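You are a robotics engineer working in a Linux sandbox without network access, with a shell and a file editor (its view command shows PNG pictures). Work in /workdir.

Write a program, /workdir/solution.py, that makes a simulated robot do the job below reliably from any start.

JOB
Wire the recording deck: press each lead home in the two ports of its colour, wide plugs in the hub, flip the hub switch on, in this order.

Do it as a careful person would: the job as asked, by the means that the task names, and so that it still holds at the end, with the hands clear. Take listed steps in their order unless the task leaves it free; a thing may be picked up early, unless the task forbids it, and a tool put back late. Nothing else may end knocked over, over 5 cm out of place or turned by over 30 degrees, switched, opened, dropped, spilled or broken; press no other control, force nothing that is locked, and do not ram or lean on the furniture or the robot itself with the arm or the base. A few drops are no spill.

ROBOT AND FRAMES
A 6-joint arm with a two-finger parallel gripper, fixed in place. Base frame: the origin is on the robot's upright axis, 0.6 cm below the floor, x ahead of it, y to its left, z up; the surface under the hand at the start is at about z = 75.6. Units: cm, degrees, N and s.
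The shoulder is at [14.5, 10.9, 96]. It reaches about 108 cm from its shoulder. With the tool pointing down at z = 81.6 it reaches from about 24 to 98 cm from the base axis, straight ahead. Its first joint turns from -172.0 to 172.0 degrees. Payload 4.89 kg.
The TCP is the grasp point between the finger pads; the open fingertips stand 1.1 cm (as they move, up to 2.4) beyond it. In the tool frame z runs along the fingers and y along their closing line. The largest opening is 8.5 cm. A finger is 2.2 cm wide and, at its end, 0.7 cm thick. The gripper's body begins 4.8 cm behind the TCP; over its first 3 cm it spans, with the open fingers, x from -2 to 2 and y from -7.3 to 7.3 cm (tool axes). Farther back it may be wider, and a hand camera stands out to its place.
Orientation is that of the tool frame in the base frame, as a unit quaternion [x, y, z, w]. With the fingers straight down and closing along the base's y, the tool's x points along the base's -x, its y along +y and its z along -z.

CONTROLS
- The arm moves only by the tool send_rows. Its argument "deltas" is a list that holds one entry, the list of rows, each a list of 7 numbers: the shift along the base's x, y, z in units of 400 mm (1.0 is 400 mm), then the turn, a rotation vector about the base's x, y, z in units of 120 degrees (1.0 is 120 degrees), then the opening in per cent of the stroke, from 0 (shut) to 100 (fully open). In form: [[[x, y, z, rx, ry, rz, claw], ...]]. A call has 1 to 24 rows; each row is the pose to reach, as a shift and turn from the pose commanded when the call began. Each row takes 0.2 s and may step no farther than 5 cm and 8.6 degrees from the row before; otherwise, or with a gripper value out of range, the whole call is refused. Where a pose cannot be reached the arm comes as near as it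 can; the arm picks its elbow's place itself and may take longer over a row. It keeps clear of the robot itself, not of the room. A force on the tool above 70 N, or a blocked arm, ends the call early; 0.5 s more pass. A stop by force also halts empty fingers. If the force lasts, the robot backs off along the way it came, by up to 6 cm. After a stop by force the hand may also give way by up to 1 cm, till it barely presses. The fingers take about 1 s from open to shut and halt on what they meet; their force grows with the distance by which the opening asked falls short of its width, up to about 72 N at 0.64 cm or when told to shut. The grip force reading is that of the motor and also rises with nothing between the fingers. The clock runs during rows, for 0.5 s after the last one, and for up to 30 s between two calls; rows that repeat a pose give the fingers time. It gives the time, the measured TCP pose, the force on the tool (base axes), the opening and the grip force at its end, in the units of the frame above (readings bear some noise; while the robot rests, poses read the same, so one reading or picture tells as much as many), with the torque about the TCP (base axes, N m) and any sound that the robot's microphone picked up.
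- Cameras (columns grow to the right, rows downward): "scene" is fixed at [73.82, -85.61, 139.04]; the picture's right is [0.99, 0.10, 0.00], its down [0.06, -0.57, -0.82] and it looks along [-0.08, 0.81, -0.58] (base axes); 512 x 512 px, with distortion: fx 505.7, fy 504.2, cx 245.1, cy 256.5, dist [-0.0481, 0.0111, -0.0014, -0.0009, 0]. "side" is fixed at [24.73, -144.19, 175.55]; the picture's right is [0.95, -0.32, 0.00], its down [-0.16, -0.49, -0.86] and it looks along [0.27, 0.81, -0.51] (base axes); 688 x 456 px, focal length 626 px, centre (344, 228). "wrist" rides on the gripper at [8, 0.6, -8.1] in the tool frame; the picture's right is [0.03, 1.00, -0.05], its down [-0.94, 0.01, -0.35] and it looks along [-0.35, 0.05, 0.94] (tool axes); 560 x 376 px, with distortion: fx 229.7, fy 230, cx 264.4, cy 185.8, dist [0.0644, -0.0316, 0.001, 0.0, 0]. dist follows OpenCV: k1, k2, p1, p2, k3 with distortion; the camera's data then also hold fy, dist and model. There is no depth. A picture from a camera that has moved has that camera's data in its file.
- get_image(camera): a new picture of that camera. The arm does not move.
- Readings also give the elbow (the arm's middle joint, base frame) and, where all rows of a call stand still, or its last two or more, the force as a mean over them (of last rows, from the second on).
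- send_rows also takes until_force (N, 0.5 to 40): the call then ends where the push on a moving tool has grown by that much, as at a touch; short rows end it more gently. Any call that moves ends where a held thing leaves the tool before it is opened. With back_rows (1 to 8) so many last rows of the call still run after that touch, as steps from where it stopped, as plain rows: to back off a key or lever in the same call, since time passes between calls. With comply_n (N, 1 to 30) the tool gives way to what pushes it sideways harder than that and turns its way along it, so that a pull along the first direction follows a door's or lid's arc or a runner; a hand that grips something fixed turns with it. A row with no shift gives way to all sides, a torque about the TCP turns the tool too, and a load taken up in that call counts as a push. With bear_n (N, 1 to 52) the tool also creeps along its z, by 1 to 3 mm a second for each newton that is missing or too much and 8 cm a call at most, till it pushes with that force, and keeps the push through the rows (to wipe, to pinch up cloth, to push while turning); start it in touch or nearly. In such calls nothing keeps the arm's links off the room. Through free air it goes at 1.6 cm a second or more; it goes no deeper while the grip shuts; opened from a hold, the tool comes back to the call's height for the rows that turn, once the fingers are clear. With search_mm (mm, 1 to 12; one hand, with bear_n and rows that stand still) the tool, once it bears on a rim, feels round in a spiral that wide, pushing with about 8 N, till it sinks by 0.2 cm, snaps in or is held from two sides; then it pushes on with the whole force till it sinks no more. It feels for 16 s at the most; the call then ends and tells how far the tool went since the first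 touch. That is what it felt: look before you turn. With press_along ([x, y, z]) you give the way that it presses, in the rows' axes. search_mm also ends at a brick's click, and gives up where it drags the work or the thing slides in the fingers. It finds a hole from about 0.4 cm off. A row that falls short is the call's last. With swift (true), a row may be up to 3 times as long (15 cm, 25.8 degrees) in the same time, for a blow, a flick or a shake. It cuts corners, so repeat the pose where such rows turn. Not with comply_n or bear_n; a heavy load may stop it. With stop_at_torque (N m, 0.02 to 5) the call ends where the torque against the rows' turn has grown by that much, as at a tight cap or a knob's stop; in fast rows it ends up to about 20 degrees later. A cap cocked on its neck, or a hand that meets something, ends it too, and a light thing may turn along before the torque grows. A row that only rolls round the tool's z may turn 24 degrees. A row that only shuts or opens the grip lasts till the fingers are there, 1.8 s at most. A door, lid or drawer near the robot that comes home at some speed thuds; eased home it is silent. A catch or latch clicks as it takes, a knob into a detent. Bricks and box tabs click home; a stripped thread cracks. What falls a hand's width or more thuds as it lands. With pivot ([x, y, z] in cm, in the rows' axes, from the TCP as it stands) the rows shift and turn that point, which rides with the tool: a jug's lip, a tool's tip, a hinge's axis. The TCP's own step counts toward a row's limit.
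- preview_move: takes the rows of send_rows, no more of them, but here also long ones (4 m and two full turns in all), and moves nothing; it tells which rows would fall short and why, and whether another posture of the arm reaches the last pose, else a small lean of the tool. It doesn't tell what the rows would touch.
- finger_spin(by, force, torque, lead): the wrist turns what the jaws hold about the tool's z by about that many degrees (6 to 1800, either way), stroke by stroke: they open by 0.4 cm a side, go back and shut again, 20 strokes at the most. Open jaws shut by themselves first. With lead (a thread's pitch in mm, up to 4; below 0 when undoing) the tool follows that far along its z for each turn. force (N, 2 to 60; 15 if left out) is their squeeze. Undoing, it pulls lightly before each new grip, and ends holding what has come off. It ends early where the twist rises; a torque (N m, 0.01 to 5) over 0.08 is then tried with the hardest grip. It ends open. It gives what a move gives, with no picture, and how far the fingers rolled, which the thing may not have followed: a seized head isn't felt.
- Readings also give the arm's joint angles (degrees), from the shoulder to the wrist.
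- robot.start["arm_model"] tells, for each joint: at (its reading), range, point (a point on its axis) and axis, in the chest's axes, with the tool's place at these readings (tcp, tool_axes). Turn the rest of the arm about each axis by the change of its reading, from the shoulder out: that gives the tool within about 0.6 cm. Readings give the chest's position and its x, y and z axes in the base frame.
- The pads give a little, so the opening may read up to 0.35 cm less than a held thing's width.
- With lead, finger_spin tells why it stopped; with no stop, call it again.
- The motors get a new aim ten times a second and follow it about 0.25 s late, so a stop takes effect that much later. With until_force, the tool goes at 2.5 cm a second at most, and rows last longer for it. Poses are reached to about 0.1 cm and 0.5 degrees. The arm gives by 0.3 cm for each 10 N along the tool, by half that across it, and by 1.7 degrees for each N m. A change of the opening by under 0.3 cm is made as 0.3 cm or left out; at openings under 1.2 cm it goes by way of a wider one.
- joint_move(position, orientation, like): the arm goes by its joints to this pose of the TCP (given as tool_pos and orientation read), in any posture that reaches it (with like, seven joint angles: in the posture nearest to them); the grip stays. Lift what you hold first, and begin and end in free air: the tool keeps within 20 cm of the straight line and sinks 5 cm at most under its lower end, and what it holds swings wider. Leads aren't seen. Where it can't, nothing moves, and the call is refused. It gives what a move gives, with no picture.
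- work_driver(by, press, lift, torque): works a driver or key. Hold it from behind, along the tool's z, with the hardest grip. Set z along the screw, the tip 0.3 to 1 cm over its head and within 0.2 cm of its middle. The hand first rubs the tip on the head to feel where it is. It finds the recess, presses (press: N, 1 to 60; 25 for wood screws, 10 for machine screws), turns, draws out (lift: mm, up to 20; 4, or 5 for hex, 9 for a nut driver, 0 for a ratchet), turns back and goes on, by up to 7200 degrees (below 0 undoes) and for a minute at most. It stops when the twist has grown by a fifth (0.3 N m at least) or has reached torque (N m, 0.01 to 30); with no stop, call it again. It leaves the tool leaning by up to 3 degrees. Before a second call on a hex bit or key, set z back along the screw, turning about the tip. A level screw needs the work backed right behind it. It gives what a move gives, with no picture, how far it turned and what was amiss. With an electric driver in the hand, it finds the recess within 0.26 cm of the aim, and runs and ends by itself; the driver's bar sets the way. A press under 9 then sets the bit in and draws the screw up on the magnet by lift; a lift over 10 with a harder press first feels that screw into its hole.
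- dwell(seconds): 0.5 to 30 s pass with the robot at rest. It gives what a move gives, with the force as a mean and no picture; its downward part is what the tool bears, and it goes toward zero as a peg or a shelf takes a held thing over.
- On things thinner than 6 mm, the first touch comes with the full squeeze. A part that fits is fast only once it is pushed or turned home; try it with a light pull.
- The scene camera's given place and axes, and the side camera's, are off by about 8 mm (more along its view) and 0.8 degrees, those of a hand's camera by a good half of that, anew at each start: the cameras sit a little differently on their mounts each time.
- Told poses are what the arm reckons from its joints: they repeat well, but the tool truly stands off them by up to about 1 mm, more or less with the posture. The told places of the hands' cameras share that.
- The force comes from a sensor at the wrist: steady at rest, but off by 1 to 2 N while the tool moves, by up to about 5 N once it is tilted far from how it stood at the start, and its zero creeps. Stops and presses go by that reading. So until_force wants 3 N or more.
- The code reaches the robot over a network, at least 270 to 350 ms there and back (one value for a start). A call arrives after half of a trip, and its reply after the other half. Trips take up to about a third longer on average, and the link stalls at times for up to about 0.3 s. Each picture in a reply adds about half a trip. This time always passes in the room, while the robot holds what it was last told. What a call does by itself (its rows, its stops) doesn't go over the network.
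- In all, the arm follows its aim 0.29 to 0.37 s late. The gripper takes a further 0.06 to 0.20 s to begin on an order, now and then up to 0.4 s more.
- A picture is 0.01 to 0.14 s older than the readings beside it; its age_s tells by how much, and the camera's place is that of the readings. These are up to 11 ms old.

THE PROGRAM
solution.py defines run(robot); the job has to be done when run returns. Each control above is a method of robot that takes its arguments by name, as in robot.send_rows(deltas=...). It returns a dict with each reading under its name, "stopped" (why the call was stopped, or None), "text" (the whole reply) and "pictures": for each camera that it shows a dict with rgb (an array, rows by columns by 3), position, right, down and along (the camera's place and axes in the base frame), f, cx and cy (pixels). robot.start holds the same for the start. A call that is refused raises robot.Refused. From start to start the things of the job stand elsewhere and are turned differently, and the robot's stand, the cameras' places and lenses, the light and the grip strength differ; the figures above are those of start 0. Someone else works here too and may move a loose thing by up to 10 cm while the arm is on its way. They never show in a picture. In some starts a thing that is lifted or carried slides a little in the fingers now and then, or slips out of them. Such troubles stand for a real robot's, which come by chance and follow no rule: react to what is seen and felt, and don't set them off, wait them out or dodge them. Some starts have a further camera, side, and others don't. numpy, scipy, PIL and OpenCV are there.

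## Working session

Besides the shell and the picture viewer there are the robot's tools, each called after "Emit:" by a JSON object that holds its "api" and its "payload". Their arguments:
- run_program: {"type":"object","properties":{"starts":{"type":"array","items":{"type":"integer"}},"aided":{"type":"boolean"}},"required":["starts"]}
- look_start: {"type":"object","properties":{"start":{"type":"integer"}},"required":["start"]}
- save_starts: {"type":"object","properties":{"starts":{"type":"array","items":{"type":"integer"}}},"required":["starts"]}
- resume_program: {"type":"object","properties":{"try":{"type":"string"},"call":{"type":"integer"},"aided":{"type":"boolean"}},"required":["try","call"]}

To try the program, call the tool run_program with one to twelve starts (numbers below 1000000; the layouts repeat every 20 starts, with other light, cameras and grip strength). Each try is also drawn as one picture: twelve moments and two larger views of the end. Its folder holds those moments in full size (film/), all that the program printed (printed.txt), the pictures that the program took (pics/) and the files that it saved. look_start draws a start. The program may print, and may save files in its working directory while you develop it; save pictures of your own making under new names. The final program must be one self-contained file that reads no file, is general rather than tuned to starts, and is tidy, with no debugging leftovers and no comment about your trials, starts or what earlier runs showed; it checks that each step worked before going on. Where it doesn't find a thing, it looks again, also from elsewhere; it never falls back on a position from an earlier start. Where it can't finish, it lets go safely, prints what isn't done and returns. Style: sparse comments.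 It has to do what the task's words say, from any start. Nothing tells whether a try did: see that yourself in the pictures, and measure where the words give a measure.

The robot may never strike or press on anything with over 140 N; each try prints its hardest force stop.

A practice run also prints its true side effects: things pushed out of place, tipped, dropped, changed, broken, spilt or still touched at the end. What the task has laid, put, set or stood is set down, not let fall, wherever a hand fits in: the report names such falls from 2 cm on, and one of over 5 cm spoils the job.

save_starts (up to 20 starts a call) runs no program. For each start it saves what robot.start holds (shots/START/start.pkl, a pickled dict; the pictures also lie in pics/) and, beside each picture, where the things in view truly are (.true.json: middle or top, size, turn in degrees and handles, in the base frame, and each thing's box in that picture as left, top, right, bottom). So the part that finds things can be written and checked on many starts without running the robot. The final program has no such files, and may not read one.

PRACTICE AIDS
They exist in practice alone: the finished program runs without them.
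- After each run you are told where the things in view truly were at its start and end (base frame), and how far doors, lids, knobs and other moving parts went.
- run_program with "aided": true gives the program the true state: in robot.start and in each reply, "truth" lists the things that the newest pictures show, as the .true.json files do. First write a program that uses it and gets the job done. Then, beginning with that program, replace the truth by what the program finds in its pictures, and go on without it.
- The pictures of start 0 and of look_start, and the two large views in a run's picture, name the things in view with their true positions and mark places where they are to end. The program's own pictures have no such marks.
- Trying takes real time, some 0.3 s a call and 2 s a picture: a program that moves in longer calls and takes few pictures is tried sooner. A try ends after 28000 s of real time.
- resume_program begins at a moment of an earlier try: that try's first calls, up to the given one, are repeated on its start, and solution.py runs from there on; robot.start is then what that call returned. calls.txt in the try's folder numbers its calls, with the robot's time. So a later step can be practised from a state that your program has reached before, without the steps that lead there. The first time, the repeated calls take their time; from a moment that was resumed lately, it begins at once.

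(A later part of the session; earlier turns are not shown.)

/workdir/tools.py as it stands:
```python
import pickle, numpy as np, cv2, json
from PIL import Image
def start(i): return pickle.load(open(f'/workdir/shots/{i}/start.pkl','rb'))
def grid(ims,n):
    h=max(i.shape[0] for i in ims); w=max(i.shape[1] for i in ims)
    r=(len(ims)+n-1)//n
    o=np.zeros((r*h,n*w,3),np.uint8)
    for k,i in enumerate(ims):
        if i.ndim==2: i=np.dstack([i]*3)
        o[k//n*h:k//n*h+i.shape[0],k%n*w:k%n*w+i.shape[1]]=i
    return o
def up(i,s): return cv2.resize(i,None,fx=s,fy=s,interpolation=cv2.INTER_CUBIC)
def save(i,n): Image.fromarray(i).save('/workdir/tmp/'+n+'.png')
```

View /workdir/tmp/a.png

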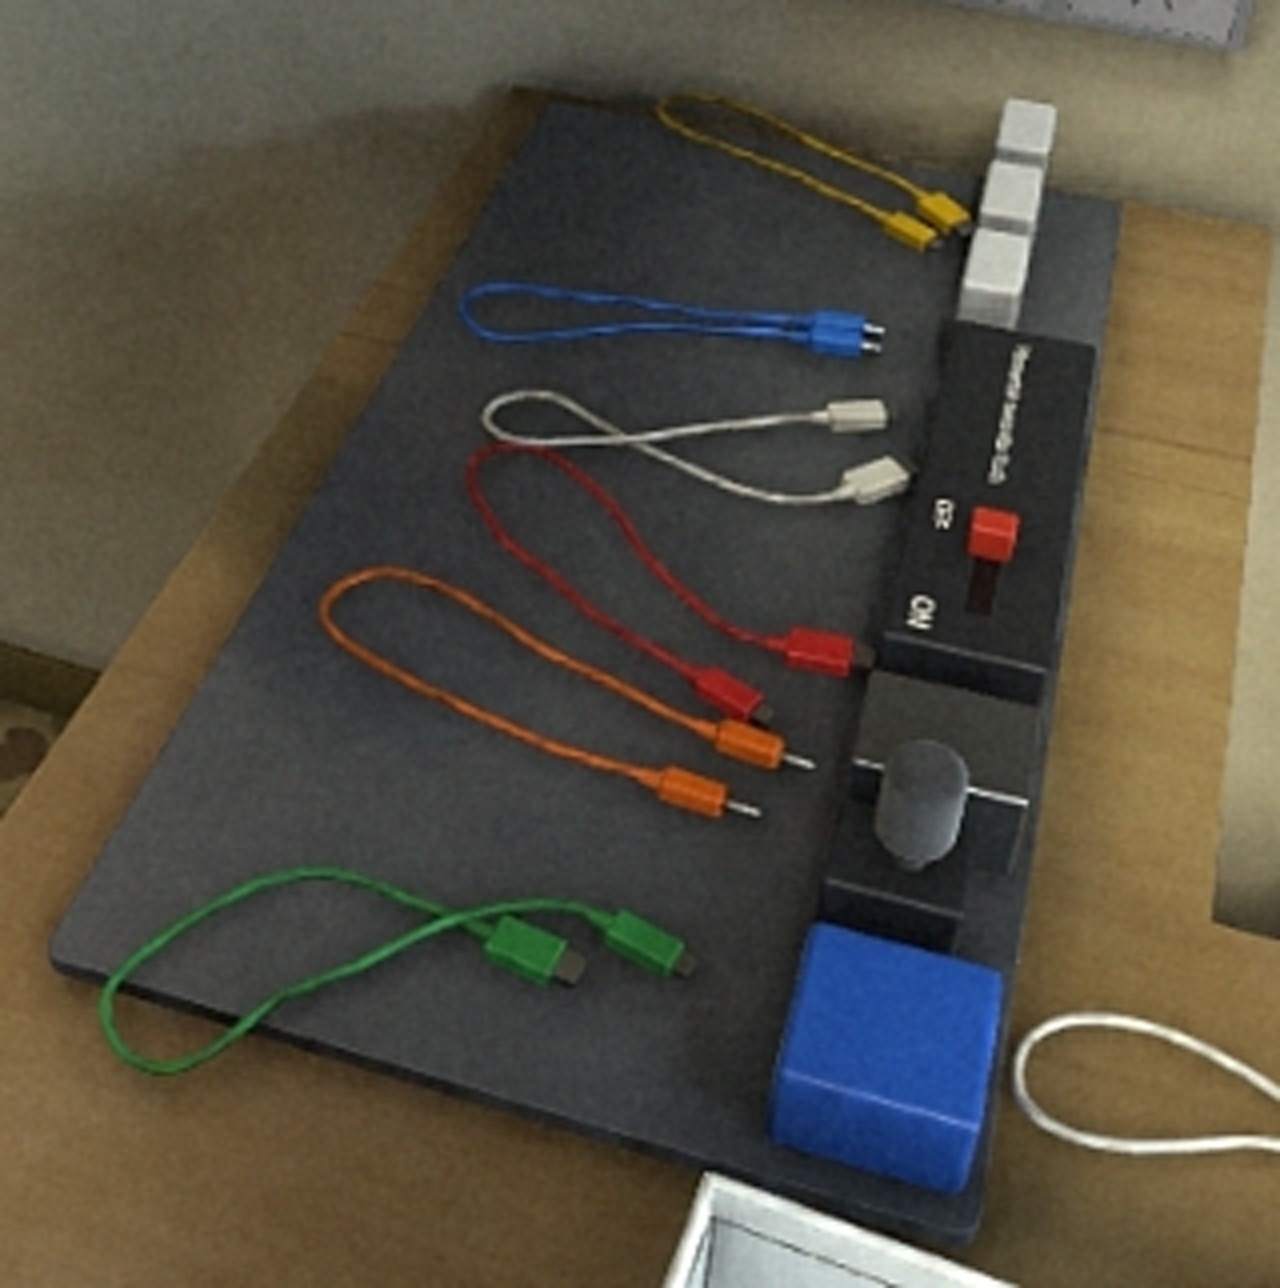

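View /workdir/tmp/b.png

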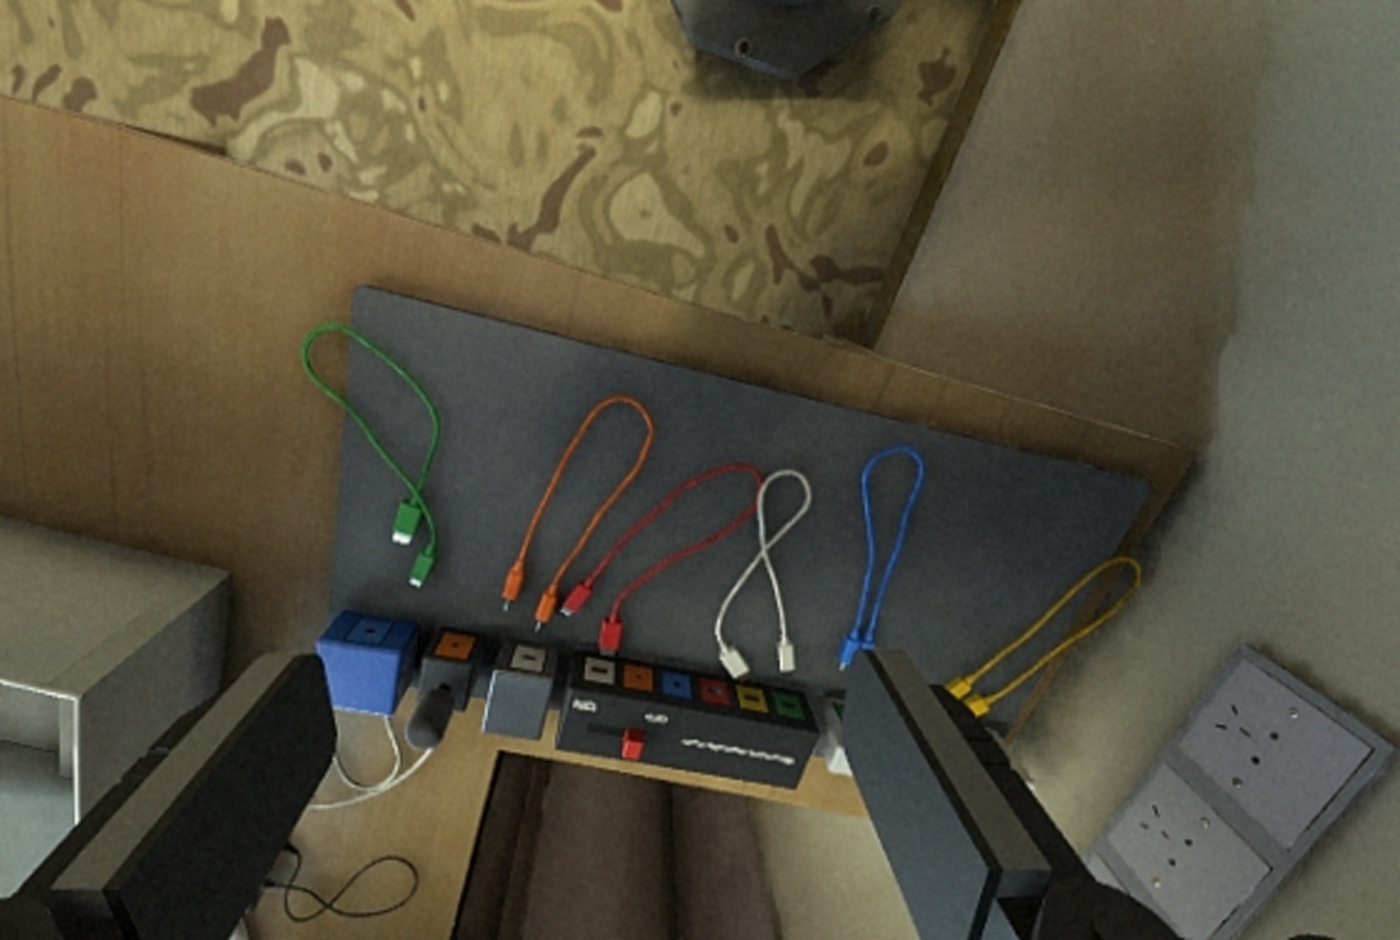

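View /workdir/tmp/c.png

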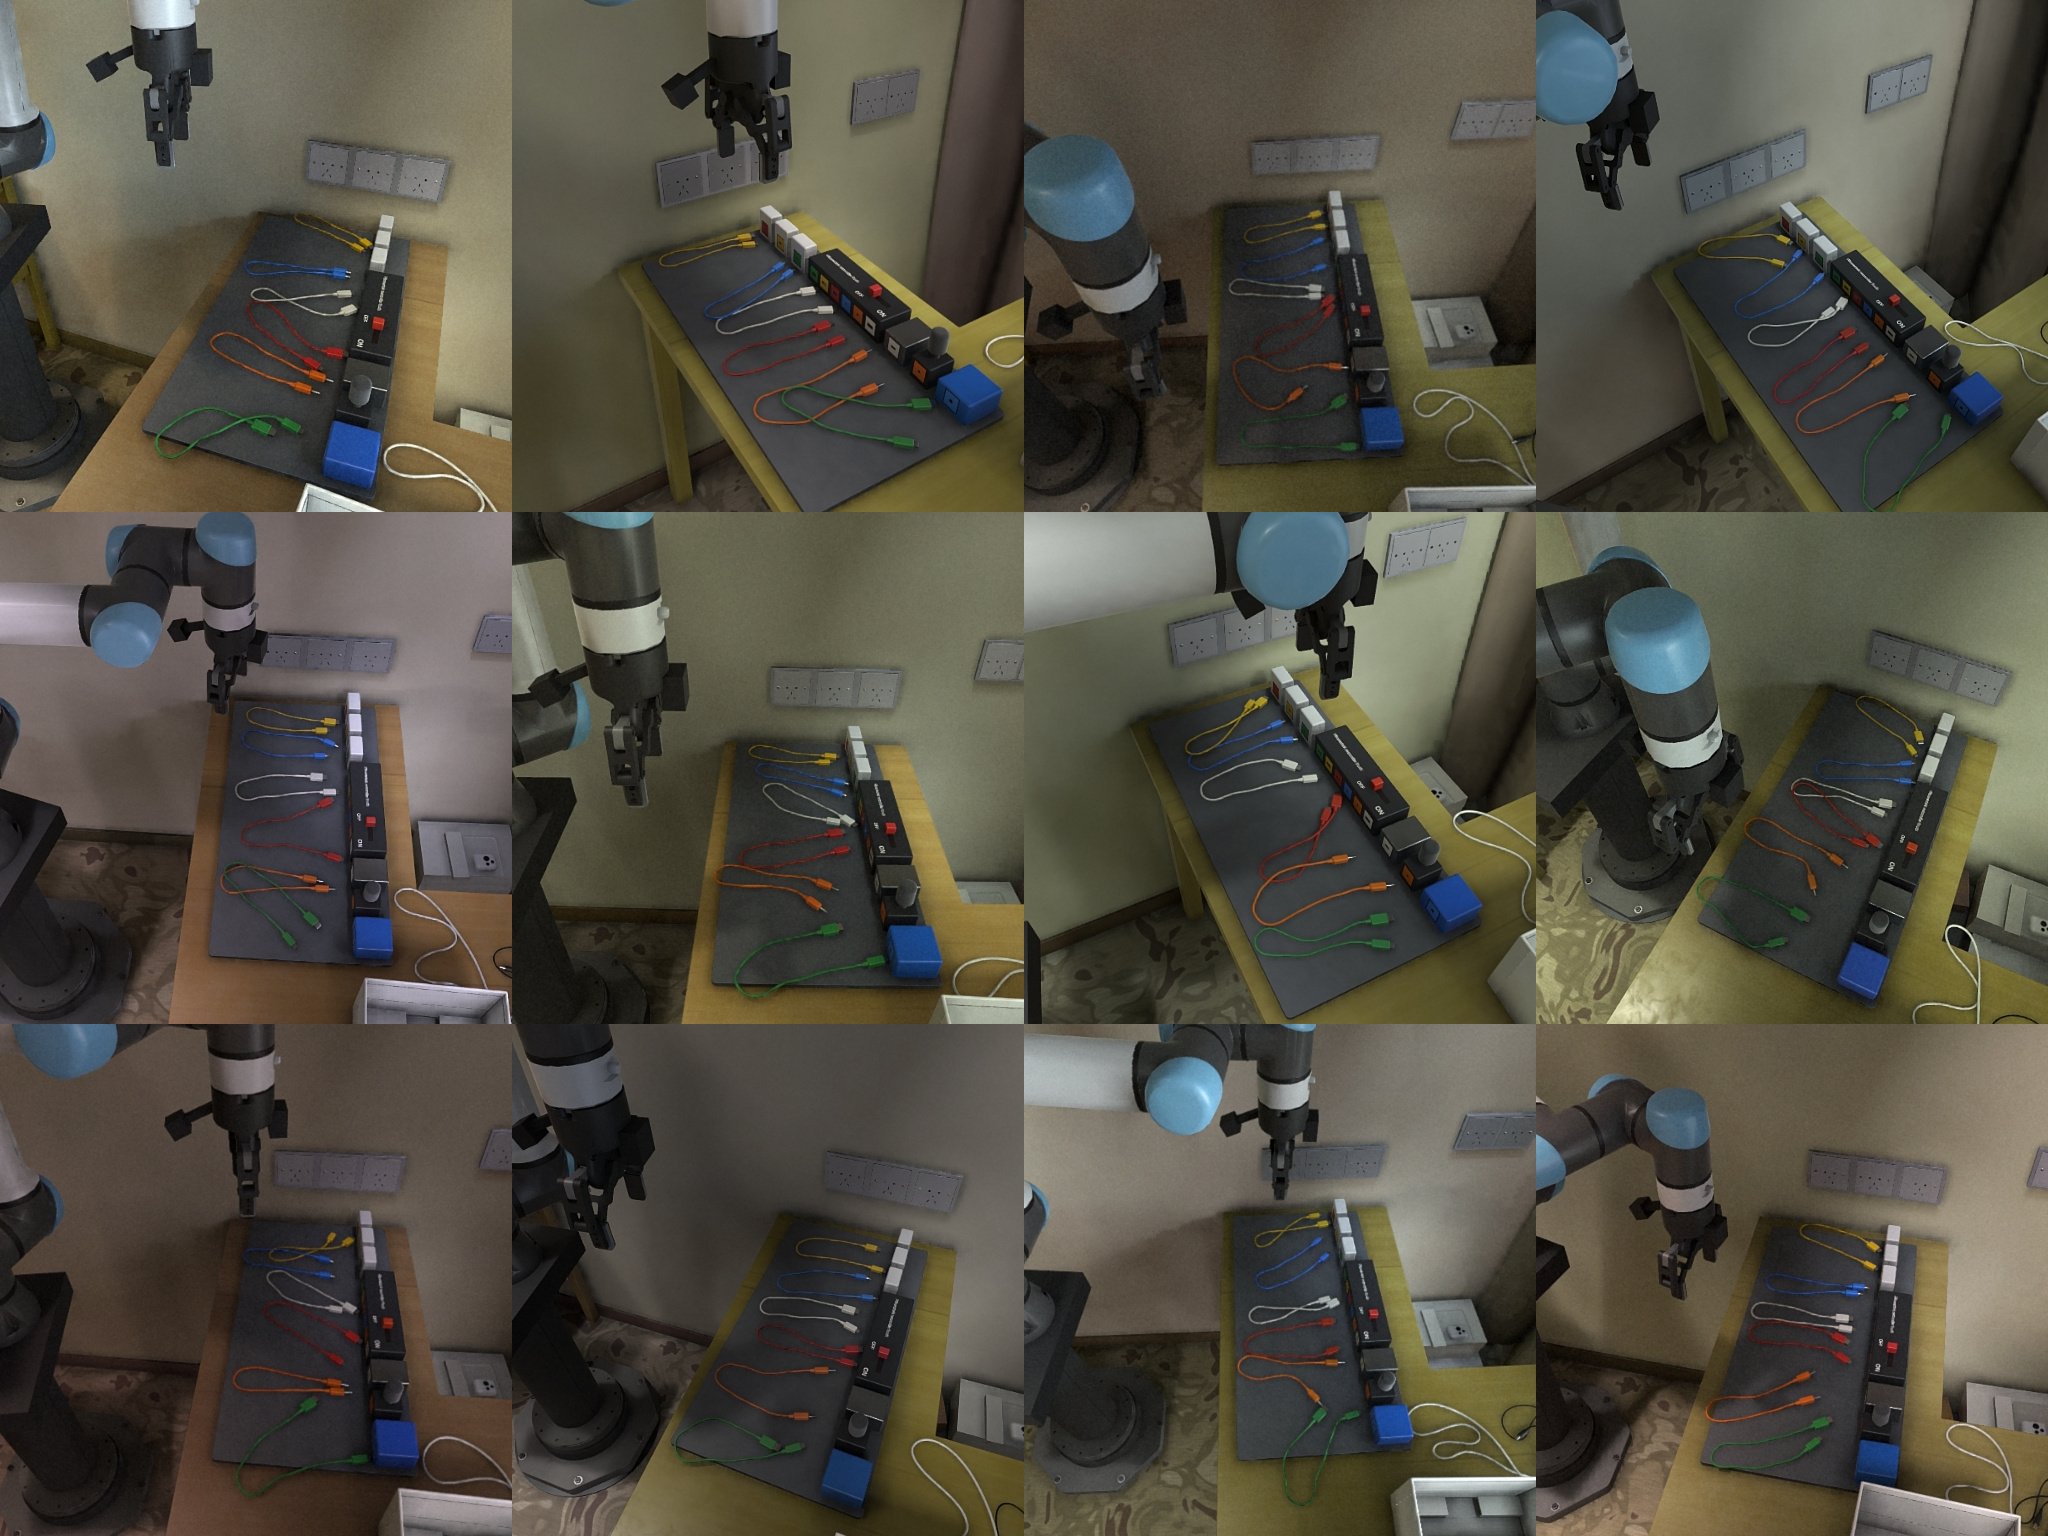

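View /workdir/tmp/d.png

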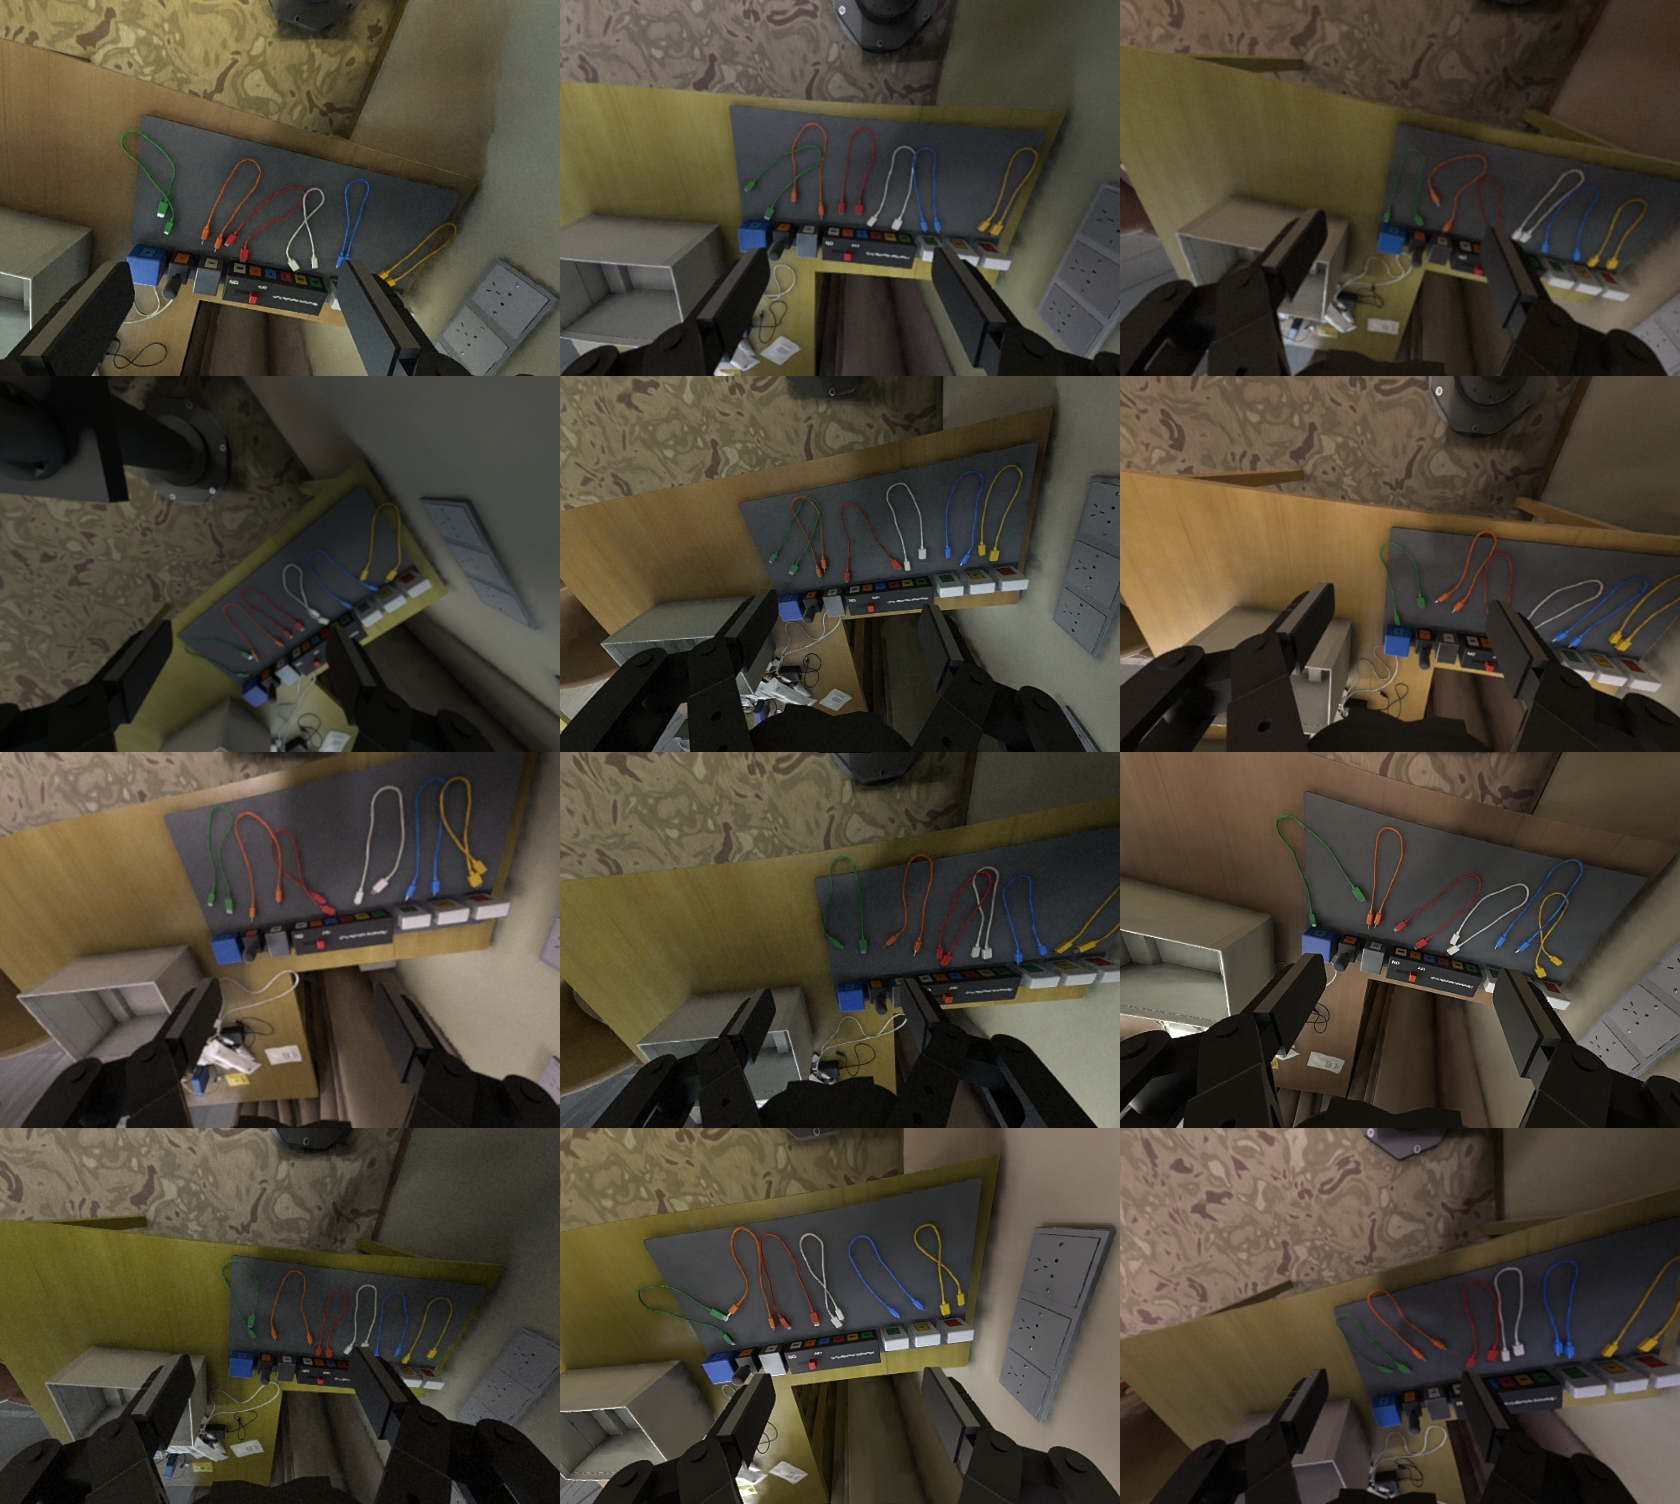

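```bash
cd /workdir && python3 -c "
from tools import *
from scipy.spatial.transform import Rotation as R
np.set_printoptions(precision=2,suppress=True,linewidth=200)
names=set()
for i in range(20):
    s=start(i); w=s['pictures']['wrist']; r=R.from_quat(s['orientation']).as_matrix()
    print(i,s['tool_pos'],s['orientation'],s['chest position'][2],r.T@(w['position']-s['tool_pos']),r.T@w['along'],w['f'],w['rgb'].shape,w.get('dist'),list(s['pictures']))
    for c in s['pictures']:
        for t in json.load(open(f'shots/{i}/pics/000_{c}.true.json'))['things']: names.add(t['name'])
print(names)
for i in range(20):
    d={}
    for c in start(i)['pictures']:
        for t in json.load(open(f'shots/{i}/pics/000_{c}.true.json'))['things']:
            if 'lead' not in t['name']: d[t['name'],tuple(t['centre'])]=t
    print(i,' | '.join(f\"{t['name'][0]}{t['name'].split()[1][0]} {t['yaw']:.0f} {t['tilt']} {t['foot_top_z'][0]} {t['foot_top_z'][1]-t['foot_top_z'][0]:.1f}\" for t in d.values()))
    if i<5: print('   ',{t['name']:t['size'] for t in d.values()})
"
```

```text
0 [58.1, -24.01, 112.53] [0.001, 1.0, -0.001, -0.001] 96.0 [ 7.91  0.59 -8.15] [-0.35  0.05  0.94] 229.7 (376, 560, 3) [ 0.06 -0.03  0.    0.    0.  ] ['scene', 'wrist', 'side']
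1 [55.51, -16.12, 111.0] [0.0, 1.0, 0.0, 0.0] 96.0 [ 7.77  0.24 -7.72] [-0.35 -0.04  0.93] 196.9 (376, 560, 3) [ 0.1  -0.03  0.    0.    0.  ] ['scene', 'wrist', 'side']
2 [51.52, -30.97, 110.87] [0.001, 1.0, 0.001, 0.0] 95.98 [ 8.09  0.42 -7.93] [-0.49 -0.04  0.87] 209.3 (376, 560, 3) [ 0.1  -0.03 -0.   -0.    0.  ] ['scene', 'wrist', 'side']
3 [17.66, 43.64, 117.1] [0.0, 1.0, 0.0, 0.0] 95.99 [ 8.24  0.4  -8.24] [-0.35  0.06  0.94] 207.5 (376, 560, 3) [ 0.06 -0.01 -0.   -0.    0.  ] ['scene', 'wrist', 'side']
4 [50.95, 23.3, 115.98] [-0.001, 1.0, 0.001, 0.001] 96.03 [ 7.98  0.25 -8.32] [-0.45 -0.03  0.89] 209.5 (376, 560, 3) [ 0.07 -0.03  0.   -0.    0.  ] ['scene', 'wrist', 'side']
5 [42.52, -24.6, 109.69] [0.0, 1.0, 0.0, 0.0] 95.99 [ 7.63 -0.53 -7.8 ] [-0.43 -0.02  0.9 ] 206.5 (376, 560, 3) [ 0.1  -0.01  0.   -0.    0.  ] ['scene', 'wrist', 'side']
6 [59.25, 17.51, 114.58] [0.001, 1.0, 0.0, 0.0] 96.0 [ 8.19 -0.09 -7.89] [-0.44 -0.03  0.9 ] 206.4 (376, 560, 3) [ 0.1  -0.04  0.    0.    0.  ] ['scene', 'wrist', 'side']
7 [58.51, -20.49, 108.28] [-0.001, 1.0, 0.0, 0.0] 96.0 [ 8.07  0.55 -8.15] [-0.45 -0.03  0.89] 190.7 (376, 560, 3) [ 0.08 -0.01 -0.   -0.    0.  ] ['scene', 'wrist', 'side']
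8 [55.13, -10.31, 115.02] [-0.001, 1.0, 0.0, 0.001] 96.0 [ 7.46  0.08 -7.59] [-0.49 -0.04  0.87] 223.1 (376, 560, 3) [ 0.1  -0.01 -0.   -0.    0.  ] ['scene', 'wrist', 'side']
9 [52.21, -20.41, 117.32] [0.001, 1.0, -0.001, -0.001] 96.0 [ 7.87  0.33 -7.96] [-0.48  0.01  0.88] 208.7 (376, 560, 3) [ 0.06 -0.02 -0.    0.    0.  ] ['scene', 'wrist', 'side']
10 [62.9, 11.8, 112.42] [0.0, 1.0, 0.0, 0.0] 96.0 [ 7.42 -0.23 -7.63] [-0.44 -0.01  0.9 ] 201.6 (376, 560, 3) [ 0.1  -0.03 -0.    0.    0.  ] ['scene', 'wrist', 'side']
11 [62.43, -4.06, 106.78] [0.0, 1.0, 0.0, 0.0] 96.0 [ 8.35 -0.02 -7.86] [-0.38 -0.06  0.92] 188.2 (376, 560, 3) [ 0.09 -0.02  0.   -0.    0.  ] ['scene', 'wrist', 'side']
12 [7.13, 49.67, 108.02] [0.0, 1.0, 0.0, 0.0] 96.01 [ 8.16  0.2  -7.79] [-0.38 -0.04  0.92] 208.9 (376, 560, 3) [ 0.05 -0.02  0.    0.    0.  ] ['scene', 'wrist', 'side']
13 [56.05, -0.56, 111.76] [0.0, 1.0, 0.0, -0.001] 96.01 [ 7.74 -0.64 -7.74] [-0.49  0.03  0.87] 189.0 (376, 560, 3) [ 0.06 -0.01  0.   -0.    0.  ] ['scene', 'wrist', 'side']
14 [54.74, -12.05, 114.04] [-0.001, 1.0, 0.0, 0.001] 96.01 [ 7.54  0.33 -8.17] [-0.39  0.06  0.92] 226.0 (376, 560, 3) [ 0.08 -0.03 -0.   -0.    0.  ] ['scene', 'wrist', 'side']
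15 [36.66, -27.99, 109.45] [0.0, 1.0, 0.001, 0.0] 96.01 [ 7.71 -0.41 -8.  ] [-0.37 -0.05  0.93] 227.1 (376, 560, 3) [ 0.07 -0.03 -0.   -0.    0.  ] ['scene', 'wrist', 'side']
16 [49.0, 30.06, 115.85] [0.0, 1.0, 0.0, 0.001] 96.01 [ 8.28  0.3  -8.25] [-0.41 -0.01  0.91] 205.5 (376, 560, 3) [ 0.1  -0.02  0.    0.    0.  ] ['scene', 'wrist', 'side']
17 [53.02, -18.2, 114.56] [0.001, 1.0, 0.0, 0.001] 96.01 [ 7.31  0.08 -7.78] [-0.47 -0.06  0.88] 218.2 (376, 560, 3) [ 0.07 -0.02 -0.   -0.    0.  ] ['scene', 'wrist', 'side']
18 [42.76, -44.32, 108.26] [0.001, 1.0, 0.002, 0.002] 95.98 [ 7.83  0.52 -7.79] [-0.46  0.01  0.89] 216.7 (376, 560, 3) [ 0.06 -0.01  0.    0.    0.  ] ['scene', 'wrist', 'side']
19 [42.2, 35.75, 108.8] [0.002, 1.0, 0.0, 0.0] 95.98 [ 8.38  0.16 -8.27] [-0.5   0.01  0.86] 211.7 (376, 560, 3) [ 0.07 -0.   -0.   -0.    0.  ] ['scene', 'wrist', 'side']
{'yellow lead', 'red lead', 'blue lead', 'orange lead', 'narrow yellow plug', 'green lead', 'narrow white plug', 'white lead', 'narrow red plug', 'wide red plug', 'wide green plug', 'round orange plug', 'narrow green plug', 'wide yellow plug', 'wide white plug'}
0 wr -99 90 76.8 0.9 | nr -125 90 76.8 0.9 | wy -145 90 76.8 0.9 | ny -133 90 76.8 0.9 | wg -112 90 76.8 0.9 | ng -117 87 76.8 1.1 | ww -57 90 76.8 0.9 | nw -80 90 76.8 0.9 | ro -110 90 76.8 1.1 | ro -108 90 76.8 1.1
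    {'wide red plug': [1.7, 0.9, 4.4], 'narrow red plug': [1.3, 0.9, 4.2], 'wide yellow plug': [1.7, 0.9, 4.4], 'narrow yellow plug': [1.3, 0.9, 4.2], 'wide green plug': [1.7, 0.9, 4.4], 'narrow green plug': [1.3, 0.9, 4.2], 'wide white plug': [1.7, 0.9, 4.4], 'narrow white plug': [1.3, 0.9, 4.2], 'round orange plug': [1.2, 1.1, 4.9]}
1 wr -97 90 75.5 0.9 | nr -97 90 75.5 0.9 | wy -106 90 75.5 0.9 | ny -118 90 75.5 0.9 | wg -121 90 75.5 0.9 | ng -137 90 75.5 0.9 | ww -111 90 75.5 0.9 | nw -123 90 75.5 0.9 | ro -90 90 75.5 1.1 | ro -99 90 75.5 1.1
    {'wide red plug': [1.7, 0.9, 4.4], 'narrow red plug': [1.3, 0.9, 4.2], 'wide yellow plug': [1.7, 0.9, 4.4], 'narrow yellow plug': [1.3, 0.9, 4.2], 'wide green plug': [1.7, 0.9, 4.4], 'narrow green plug': [1.3, 0.9, 4.2], 'wide white plug': [1.7, 0.9, 4.4], 'narrow white plug': [1.3, 0.9, 4.2], 'round orange plug': [1.2, 1.1, 4.9]}
2 wr -56 90 75.7 0.9 | nr -44 90 75.7 0.9 | wy -79 90 75.7 0.9 | ny -94 90 75.7 0.9 | wg -66 90 75.7 1.0 | ng -100 90 75.7 0.9 | ww -110 90 75.7 0.9 | nw -99 90 75.7 0.9 | ro -108 90 75.7 1.1 | ro -61 90 75.7 1.2
    {'wide red plug': [1.7, 0.9, 4.4], 'narrow red plug': [1.3, 0.9, 4.2], 'wide yellow plug': [1.7, 0.9, 4.4], 'narrow yellow plug': [1.3, 0.9, 4.2], 'wide green plug': [1.7, 0.9, 4.4], 'narrow green plug': [1.3, 0.9, 4.2], 'wide white plug': [1.7, 0.9, 4.4], 'narrow white plug': [1.3, 0.9, 4.2], 'round orange plug': [1.2, 1.1, 4.9]}
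3 wr -45 90 75.3 0.9 | nr -44 90 75.3 0.9 | wy -112 90 75.3 0.9 | ny -100 90 75.3 0.9 | wg -36 90 75.3 0.9 | ng -11 90 75.3 0.9 | ww -18 86 75.2 1.2 | nw -36 90 75.3 0.9 | ro -39 90 75.3 1.1 | ro -65 90 75.3 1.1
    {'wide red plug': [1.7, 0.9, 4.4], 'narrow red plug': [1.3, 0.9, 4.2], 'wide yellow plug': [1.7, 0.9, 4.4], 'narrow yellow plug': [1.3, 0.9, 4.2], 'wide green plug': [1.7, 0.9, 4.4], 'narrow green plug': [1.3, 0.9, 4.2], 'wide white plug': [1.7, 0.9, 4.4], 'narrow white plug': [1.3, 0.9, 4.2], 'round orange plug': [1.2, 1.1, 4.9]}
4 wr -44 90 76.9 0.9 | nr -92 90 76.9 0.9 | wy -79 90 76.9 0.9 | ny -73 90 76.9 0.9 | wg -119 90 76.9 0.9 | ng -124 90 76.9 0.9 | ww -77 90 76.9 0.9 | nw -72 90 76.9 0.9 | ro -85 90 76.9 1.1 | ro -75 90 76.9 1.1
    {'wide red plug': [1.7, 0.9, 4.4], 'narrow red plug': [1.3, 0.9, 4.2], 'wide yellow plug': [1.7, 0.9, 4.4], 'narrow yellow plug': [1.3, 0.9, 4.2], 'wide green plug': [1.7, 0.9, 4.4], 'narrow green plug': [1.3, 0.9, 4.2], 'wide white plug': [1.7, 0.9, 4.4], 'narrow white plug': [1.3, 0.9, 4.2], 'round orange plug': [1.2, 1.1, 4.9]}
5 wr -78 90 75.6 0.9 | nr -73 90 75.6 0.9 | wy -99 90 75.6 0.9 | ny -91 90 75.6 0.9 | wg -76 90 75.6 0.9 | ng -77 90 75.6 0.9 | ww -139 90 75.6 0.9 | nw -105 90 75.6 0.9 | ro -118 90 75.6 1.1 | ro -133 90 75.6 1.1
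6 wr -27 88 76.4 1.1 | nr -36 90 76.4 1.0 | wy -50 88 76.4 1.1 | ny -41 90 76.4 1.0 | wg -96 90 76.4 1.0 | ng -112 90 76.4 0.9 | ww -128 90 76.4 0.9 | nw -96 90 76.4 0.9 | ro -92 88 76.4 1.3 | ro -98 90 76.4 1.1
7 wr -107 90 75.7 0.9 | nr -85 90 75.7 0.9 | wy -147 90 75.7 0.9 | ny -126 90 75.7 0.9 | wg -90 90 75.7 0.9 | ng -46 90 75.7 0.9 | ww -73 90 75.7 0.9 | nw -89 90 75.7 0.9 | ro -100 90 75.7 1.1 | ro -138 90 75.7 1.1
8 wr -137 90 77.2 0.9 | nr -135 90 77.2 0.9 | wy -54 90 77.2 0.9 | ny -34 90 77.2 0.9 | wg -56 90 77.2 0.9 | ng -90 90 77.2 0.9 | ww -135 90 77.2 0.9 | nw -107 90 77.2 0.9 | ro -108 90 77.2 1.1 | ro -100 90 77.2 1.1
9 wr -79 90 75.5 0.9 | nr -96 90 75.5 0.9 | wy -100 90 75.5 0.9 | ny -103 90 75.5 0.9 | wg -108 90 75.5 0.9 | ng -61 90 75.5 0.9 | ww -100 90 75.5 0.9 | nw -116 90 75.5 1.0 | ro -78 90 75.5 1.1 | ro -80 90 75.5 1.1
10 wr -80 90 76.9 0.9 | nr -64 90 76.9 0.9 | wy -72 90 76.9 0.9 | ny -74 90 76.9 0.9 | wg -41 90 76.9 0.9 | ng -68 90 76.9 0.9 | ww -58 89 76.9 1.0 | nw -69 90 76.9 0.9 | ro -87 90 76.9 1.1 | ro -137 90 76.9 1.1
11 wr -98 90 77.1 0.9 | nr -103 90 77.1 0.9 | wy -113 90 77.1 0.9 | ny -102 90 77.1 0.9 | wg -41 90 77.1 0.9 | ng -22 90 77.1 0.9 | ww -71 90 77.1 0.9 | nw -75 90 77.1 0.9 | ro -35 90 77.1 1.1 | ro -46 90 77.1 1.1
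12 wr -23 90 75.5 0.9 | nr -24 90 75.5 0.9 | wy -15 90 75.5 0.9 | ny -27 90 75.5 0.9 | wg -16 86 75.5 1.2 | ng -17 90 75.5 0.9 | ww -1 88 75.5 1.0 | nw -8 90 75.5 0.9 | ro -52 90 75.5 1.1 | ro -59 90 75.5 1.1
13 wr -93 90 76.4 0.9 | nr -82 90 76.4 0.9 | wy -92 90 76.4 0.9 | ny -83 90 76.4 0.9 | wg -108 89 76.4 0.9 | ng -130 90 76.4 0.9 | ww -83 90 76.4 0.9 | nw -61 90 76.4 0.9 | ro -81 90 76.4 1.1 | ro -50 90 76.4 1.1
14 wr -135 90 75.6 0.9 | nr -88 90 75.6 0.9 | wy -104 90 75.6 0.9 | ny -85 90 75.6 0.9 | wg -85 90 75.6 0.9 | ng -85 90 75.6 0.9 | ww -58 90 75.6 0.9 | nw -99 90 75.6 0.9 | ro -65 90 75.6 1.1 | ro -95 90 75.6 1.1
15 wr -90 90 76.2 0.9 | nr -110 90 76.2 0.9 | wy -77 90 76.2 0.9 | ny -58 90 76.2 0.9 | wg -44 90 76.2 0.9 | ng -83 87 76.2 1.1 | ww -81 90 76.2 0.9 | nw -62 90 76.2 0.9 | ro -66 90 76.2 1.1 | ro -68 90 76.2 1.1
16 wr -95 90 75.6 0.9 | nr -88 90 75.6 0.9 | wy -24 90 75.6 0.9 | ny -37 90 75.6 0.9 | wg -23 90 75.6 0.9 | ng 8 90 75.6 0.9 | ww -42 90 75.6 0.9 | nw -42 90 75.6 0.9 | ro -23 90 75.6 1.1 | ro -30 90 75.6 1.1
17 wr -69 90 76.2 0.9 | nr -49 90 76.2 0.9 | wy -108 90 76.2 0.9 | ny -81 90 76.2 0.9 | wg -79 90 76.2 0.9 | ng -83 90 76.2 0.9 | ww -84 90 76.2 0.9 | nw -90 90 76.2 0.9 | ro -49 90 76.2 1.1 | ro -58 90 76.2 1.1
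18 wr -119 90 76.1 0.9 | nr -93 90 76.1 0.9 | wy -106 90 76.1 0.9 | ny -100 90 76.1 0.9 | wg -128 90 76.1 0.9 | ng -94 90 76.1 0.9 | ww -123 90 76.1 0.9 | nw -85 90 76.1 0.9 | ro -125 90 76.1 1.1 | ro -115 90 76.1 1.1
19 wr -86 90 76.5 0.9 | nr -71 90 76.5 0.9 | wy -128 90 76.5 0.9 | ny -93 90 76.5 0.9 | wg -131 88 76.5 1.1 | ng -108 90 76.5 0.9 | ww -90 90 76.5 0.9 | nw -78 90 76.5 0.9 | ro -88 90 76.5 1.1 | ro -73 90 76.5 1.1
```

```bash
cd /workdir && cat >> tools.py <<'E'
def K(p): return np.array([[p['f'],0,p['cx']],[0,p.get('fy',p['f']),p['cy']],[0,0,1.]])
def Rc(p): return np.array([p['right'],p['down'],p['along']],float)
def ray(p,uv):
    n=cv2.undistortPoints(np.array(uv,float).reshape(-1,1,2),K(p),np.array(p.get('dist',np.zeros(5)),float)).reshape(-1,2)
    return np.c_[n,np.ones(len(n))]@Rc(p)
def onz(p,uv,z):
    d=ray(p,uv); o=np.array(p['position']); return o+d*((z-o[2])/d[:,2:3])
E
python3 -c "
from tools import *
s=start(0); w=s['pictures']['wrist']
print(onz(w,np.array([(357,287),(1150,483),(575,652),(810,688)])/2.5,76.8))
print(onz(w,np.array([(368,630),(453,645),(528,657),(600,670),(638,677),(677,685),(714,691),(752,698),(790,704)])/2.5,79))
w=s['pictures']['scene']
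print(onz(w,np.array([(50,955),(548,103),(1120,200),(975,1230)])/4+[130,190],76.8))
"

```

```text
[[ 53.33461186 -42.88941903  76.8       ]
 [ 67.78499865  19.74411415  76.8       ]
 [ 84.8038272  -28.54126702  76.8       ]
 [ 89.06685896  -6.36158492  76.8       ]]
[[ 80.49411801 -45.20804249  79.        ]
 [ 82.14603335 -38.51606572  79.        ]
 [ 83.51300349 -32.32184306  79.        ]
 [ 84.99619668 -26.14410547  79.        ]
 [ 85.79849141 -22.79359803  79.        ]
 [ 86.71278855 -19.29215966  79.        ]
 [ 87.40737125 -15.92409092  79.        ]
 [ 88.21254682 -12.41358839  79.        ]
 [ 88.90503066  -8.86841144  79.        ]]
[[ 54.4424248  -42.5488661   76.8       ]
 [ 68.18488413  19.62742891  76.8       ]
 [100.95841476  12.32216004  76.8       ]
 [ 86.71725373 -49.77184399  76.8       ]]
```

```bash
cd /workdir && cat > solution.py <<'E'
import numpy as np, pickle
from scipy.spatial.transform import Rotation as Rot
DOWN=Rot.from_quat([0,1,0,0])
def ori(yaw,lean=0): return Rot.from_euler('z',yaw,degrees=True)*Rot.from_euler('y',-lean,degrees=True)*DOWN
class Arm:
    def __init__(s,robot):
        s.r=robot; s.p=np.array(robot.start['tool_pos']); s.R=Rot.from_quat(robot.start['orientation']); s.g=100; s.log=[]
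    def move(s,p,R,g=None,step=4.5,**kw):
        if g is None: g=s.g
        d=np.array(p)-s.p; w=(R*s.R.inv()).as_rotvec(degrees=True)
        n=max(1,int(np.ceil(max(np.linalg.norm(d)/step,np.linalg.norm(w)/8))))
        rows=[[*(d*k/n/40),*(w*k/n/120),g] for k in range(1,n+1)]
        r=s.r.send_rows(deltas=[[[float(x) for x in q] for q in rows]],**kw)
        s.p=np.array(p); s.R=R; s.g=g
        print('cmd',np.round(p,2),list(r.get('pictures',{})),r['text'].replace('\n',' | '))
        return r
    def pic(s,c='wrist'):
        r=s.r.get_image(camera=c); s.log.append(r); print(r.keys(),r['text'])
        return r
def run(robot):
    a=Arm(robot)
    print(robot.start.get('truth'))
    yaw=-12.7; Z=Rot.from_euler('z',yaw,degrees=True); o=np.array([87,-17.6,76.8])
    P=lambda x,y,z:o+Z.apply([x,y,z])
    for y in (-24,-8,8,24):
        a.move(P(-6,y,6),ori(yaw,25)); a.pic()
    a.pic('scene'); a.pic('side')
    for y in (24,14,4,-10,-26):
        a.move(P(-5 if y>-20 else -8,y,4),ori(yaw,10)); a.pic()
    a.move(P(-8,-10,6),ori(yaw,0),20); robot.dwell(seconds=1); a.pic(); a.pic('scene')
    a.move(P(-8,-10,6),ori(yaw,0),0); robot.dwell(seconds=1); a.pic(); a.pic('scene')
    pickle.dump(a.log,open('log.pkl','wb'))
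E
```

```text
(no output)
```

Emit:
{"api": "run_program", "payload": {"starts": [0], "aided": true}}

```text
start 0: the program ran to its end; ended at 36 s after 28 calls; force stops 0; side effects: none; picture: runs/002_start0/film.png
truly, at the start (base frame, cm): red lead middle [72.9, -19.7, 77.0]; wide red plug middle [82.7, -25.2, 77.2], turned -99.0 degrees; narrow red plug middle [78.8, -27.9, 77.2], turned -125.0 degrees; yellow lead middle [81.9, 14.6, 77.0]; wide yellow plug middle [90.8, 8.2, 77.2], turned -145.0 degrees; narrow yellow plug middle [88.7, 6.3, 77.2], turned -133.0 degrees; green lead middle [64.1, -41.5, 77.1]; wide green plug middle [71.7, -41.0, 77.2], turned -112.0 degrees; narrow green plug middle [75.8, -40.3, 77.3], turned -117.0 degrees; white lead middle [75.3, -12.3, 77.1]; wide white plug middle [85.7, -14.2, 77.2], turned -57.0 degrees; narrow white plug middle [85.0, -9.7, 77.2], turned -80.0 degrees; orange lead middle [69.0, -27.1, 77.1]; round orange plug middle [80.0, -30.7, 77.3], turned -110.0 degrees; round orange plug middle [77.8, -33.3, 77.3], turned -108.0 degrees; blue lead middle [73.6, -2.6, 77.0]
truly, at the end (base frame, cm): red lead middle [72.9, -19.7, 77.0]; wide red plug middle [82.7, -25.2, 77.2], turned -99.0 degrees; narrow red plug middle [78.8, -27.9, 77.2], turned -125.0 degrees; yellow lead middle [81.9, 14.6, 77.0]; wide yellow plug middle [90.8, 8.2, 77.2], turned -145.0 degrees; narrow yellow plug middle [88.7, 6.3, 77.2], turned -133.0 degrees; green lead middle [64.1, -41.5, 77.1]; wide green plug middle [71.7, -41.0, 77.2], turned -112.0 degrees; narrow green plug middle [75.8, -40.3, 77.3], turned -117.0 degrees; white lead middle [75.3, -12.3, 77.1]; wide white plug middle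 [85.7, -14.2, 77.2], turned -57.0 degrees; narrow white plug middle [85.0, -9.7, 77.2], turned -80.0 degrees; orange lead middle [69.0, -27.1, 77.1]; round orange plug middle [80.0, -30.7, 77.3], turned -110.0 degrees; round orange plug middle [77.8, -33.3, 77.3], turned -108.0 degrees; blue lead middle [73.6, -2.6, 77.0]
.01, 96.0] | chest axes: [[1.0, -0.0001, 0.0], [0.0001, 1.0, 0.0], [0.0, 0.0, 1.0]]
dict_keys(['stopped', 'text', 'taken', 'truth', 'pictures']) taken
cmd [ 79.92 -26.26  80.8 ] [] time: 21.5 | tool_pos: [79.9, -26.22, 80.72] | orientation: [0.11, 0.99, -0.007, 0.086] | force: [-0.1, 0.3, -0.3] | wrist_torque: [-0.07, -0.03, -0.04] | opening: 8.52 | gripper_force: 0.0 | joint angles: [-30.4, 46.7, 0.0, 77.9, 133.9, 86.8, -17.5] | elbow: [33.0, -15.0, 125.21] | joints allow a turn about the tool's z of: [190.0, -150.0] | chest position: [0.01, -0.01, 96.0] | chest axes: [[1.0, -0.0001, 0.0], [0.0001, 1.0, 0.0001], [0.0, -0.0001, 1.0]]
dict_keys(['stopped', 'text', 'taken', 'truth', 'pictures']) taken
cmd [ 73.48 -41.21  80.8 ] [] time: 24.7 | tool_pos: [73.57, -41.15, 80.78] | orientation: [0.11, 0.99, -0.009, 0.086] | force: [-0.5, -0.3, -0.2] | wrist_torque: [0.04, -0.09, 0.0] | opening: 8.52 | gripper_force: 0.2 | joint angles: [-42.6, 47.6, 0.0, 75.7, 131.8, 85.0, -29.6] | elbow: [29.53, -20.69, 124.71] | joints allow a turn about the tool's z of: [200.0, -140.0] | chest position: [0.01, 0.0, 96.0] | chest axes: [[1.0, 0.0, 0.0], [0.0, 1.0, 0.0], [0.0, 0.0, 1.0]]
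dict_keys(['stopped', 'text', 'taken', 'truth', 'pictures']) taken
cmd [ 77.  -25.6  82.8] [] time: 27.9 | tool_pos: [77.01, -25.55, 82.76] | orientation: [0.111, 0.994, -0.001, 0.001] | force: [0.0, -0.1, -0.6] | wrist_torque: [0.0, -0.03, -0.02] | opening: 1.72 | gripper_force: 0.1 | joint angles: [-30.0, 44.9, 0.0, 74.3, 119.4, 90.1, -17.2] | elbow: [32.3, -14.41, 126.1] | joints allow a turn about the tool's z of: [190.0, -150.0] | chest position: [0.01, 0.0, 96.0] | chest axes: [[1.0, 0.0, 0.0], [0.0, 1.0, 0.0], [0.0, 0.0, 1.0]]
dict_keys(['stopped', 'text', 'taken', 'truth', 'pictures']) taken
dict_keys(['stopped', 'text', 'taken', 'truth', 'pictures']) taken
cmd [ 77.  -25.6  82.8] [] time: 32.5 | tool_pos: [77.0, -25.56, 82.77] | orientation: [0.111, 0.994, -0.001, 0.001] | force: [0.0, 0.0, -0.9] | mean force: [0.12, 0.14, -0.77] | wrist_torque: [-0.01, -0.02, -0.02] | opening: 0.0 | gripper_force: 51.5 | joint angles: [-30.0, 44.9, 0.0, 74.3, 119.4, 90.1, -17.2] | elbow: [32.3, -14.41, 126.1] | joints allow a turn about the tool's z of: [190.0, -150.0] | chest position: [0.01, 0.0, 96.0] | chest axes: [[1.0, 0.0, 0.0], [0.0, 1.0, 0.0], [0.0, 0.0, 1.0]]
dict_keys(['stopped', 'text', 'taken', 'truth', 'pictures']) taken
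dict_keys(['stopped', 'text', 'taken', 'truth', 'pictures']) taken
```

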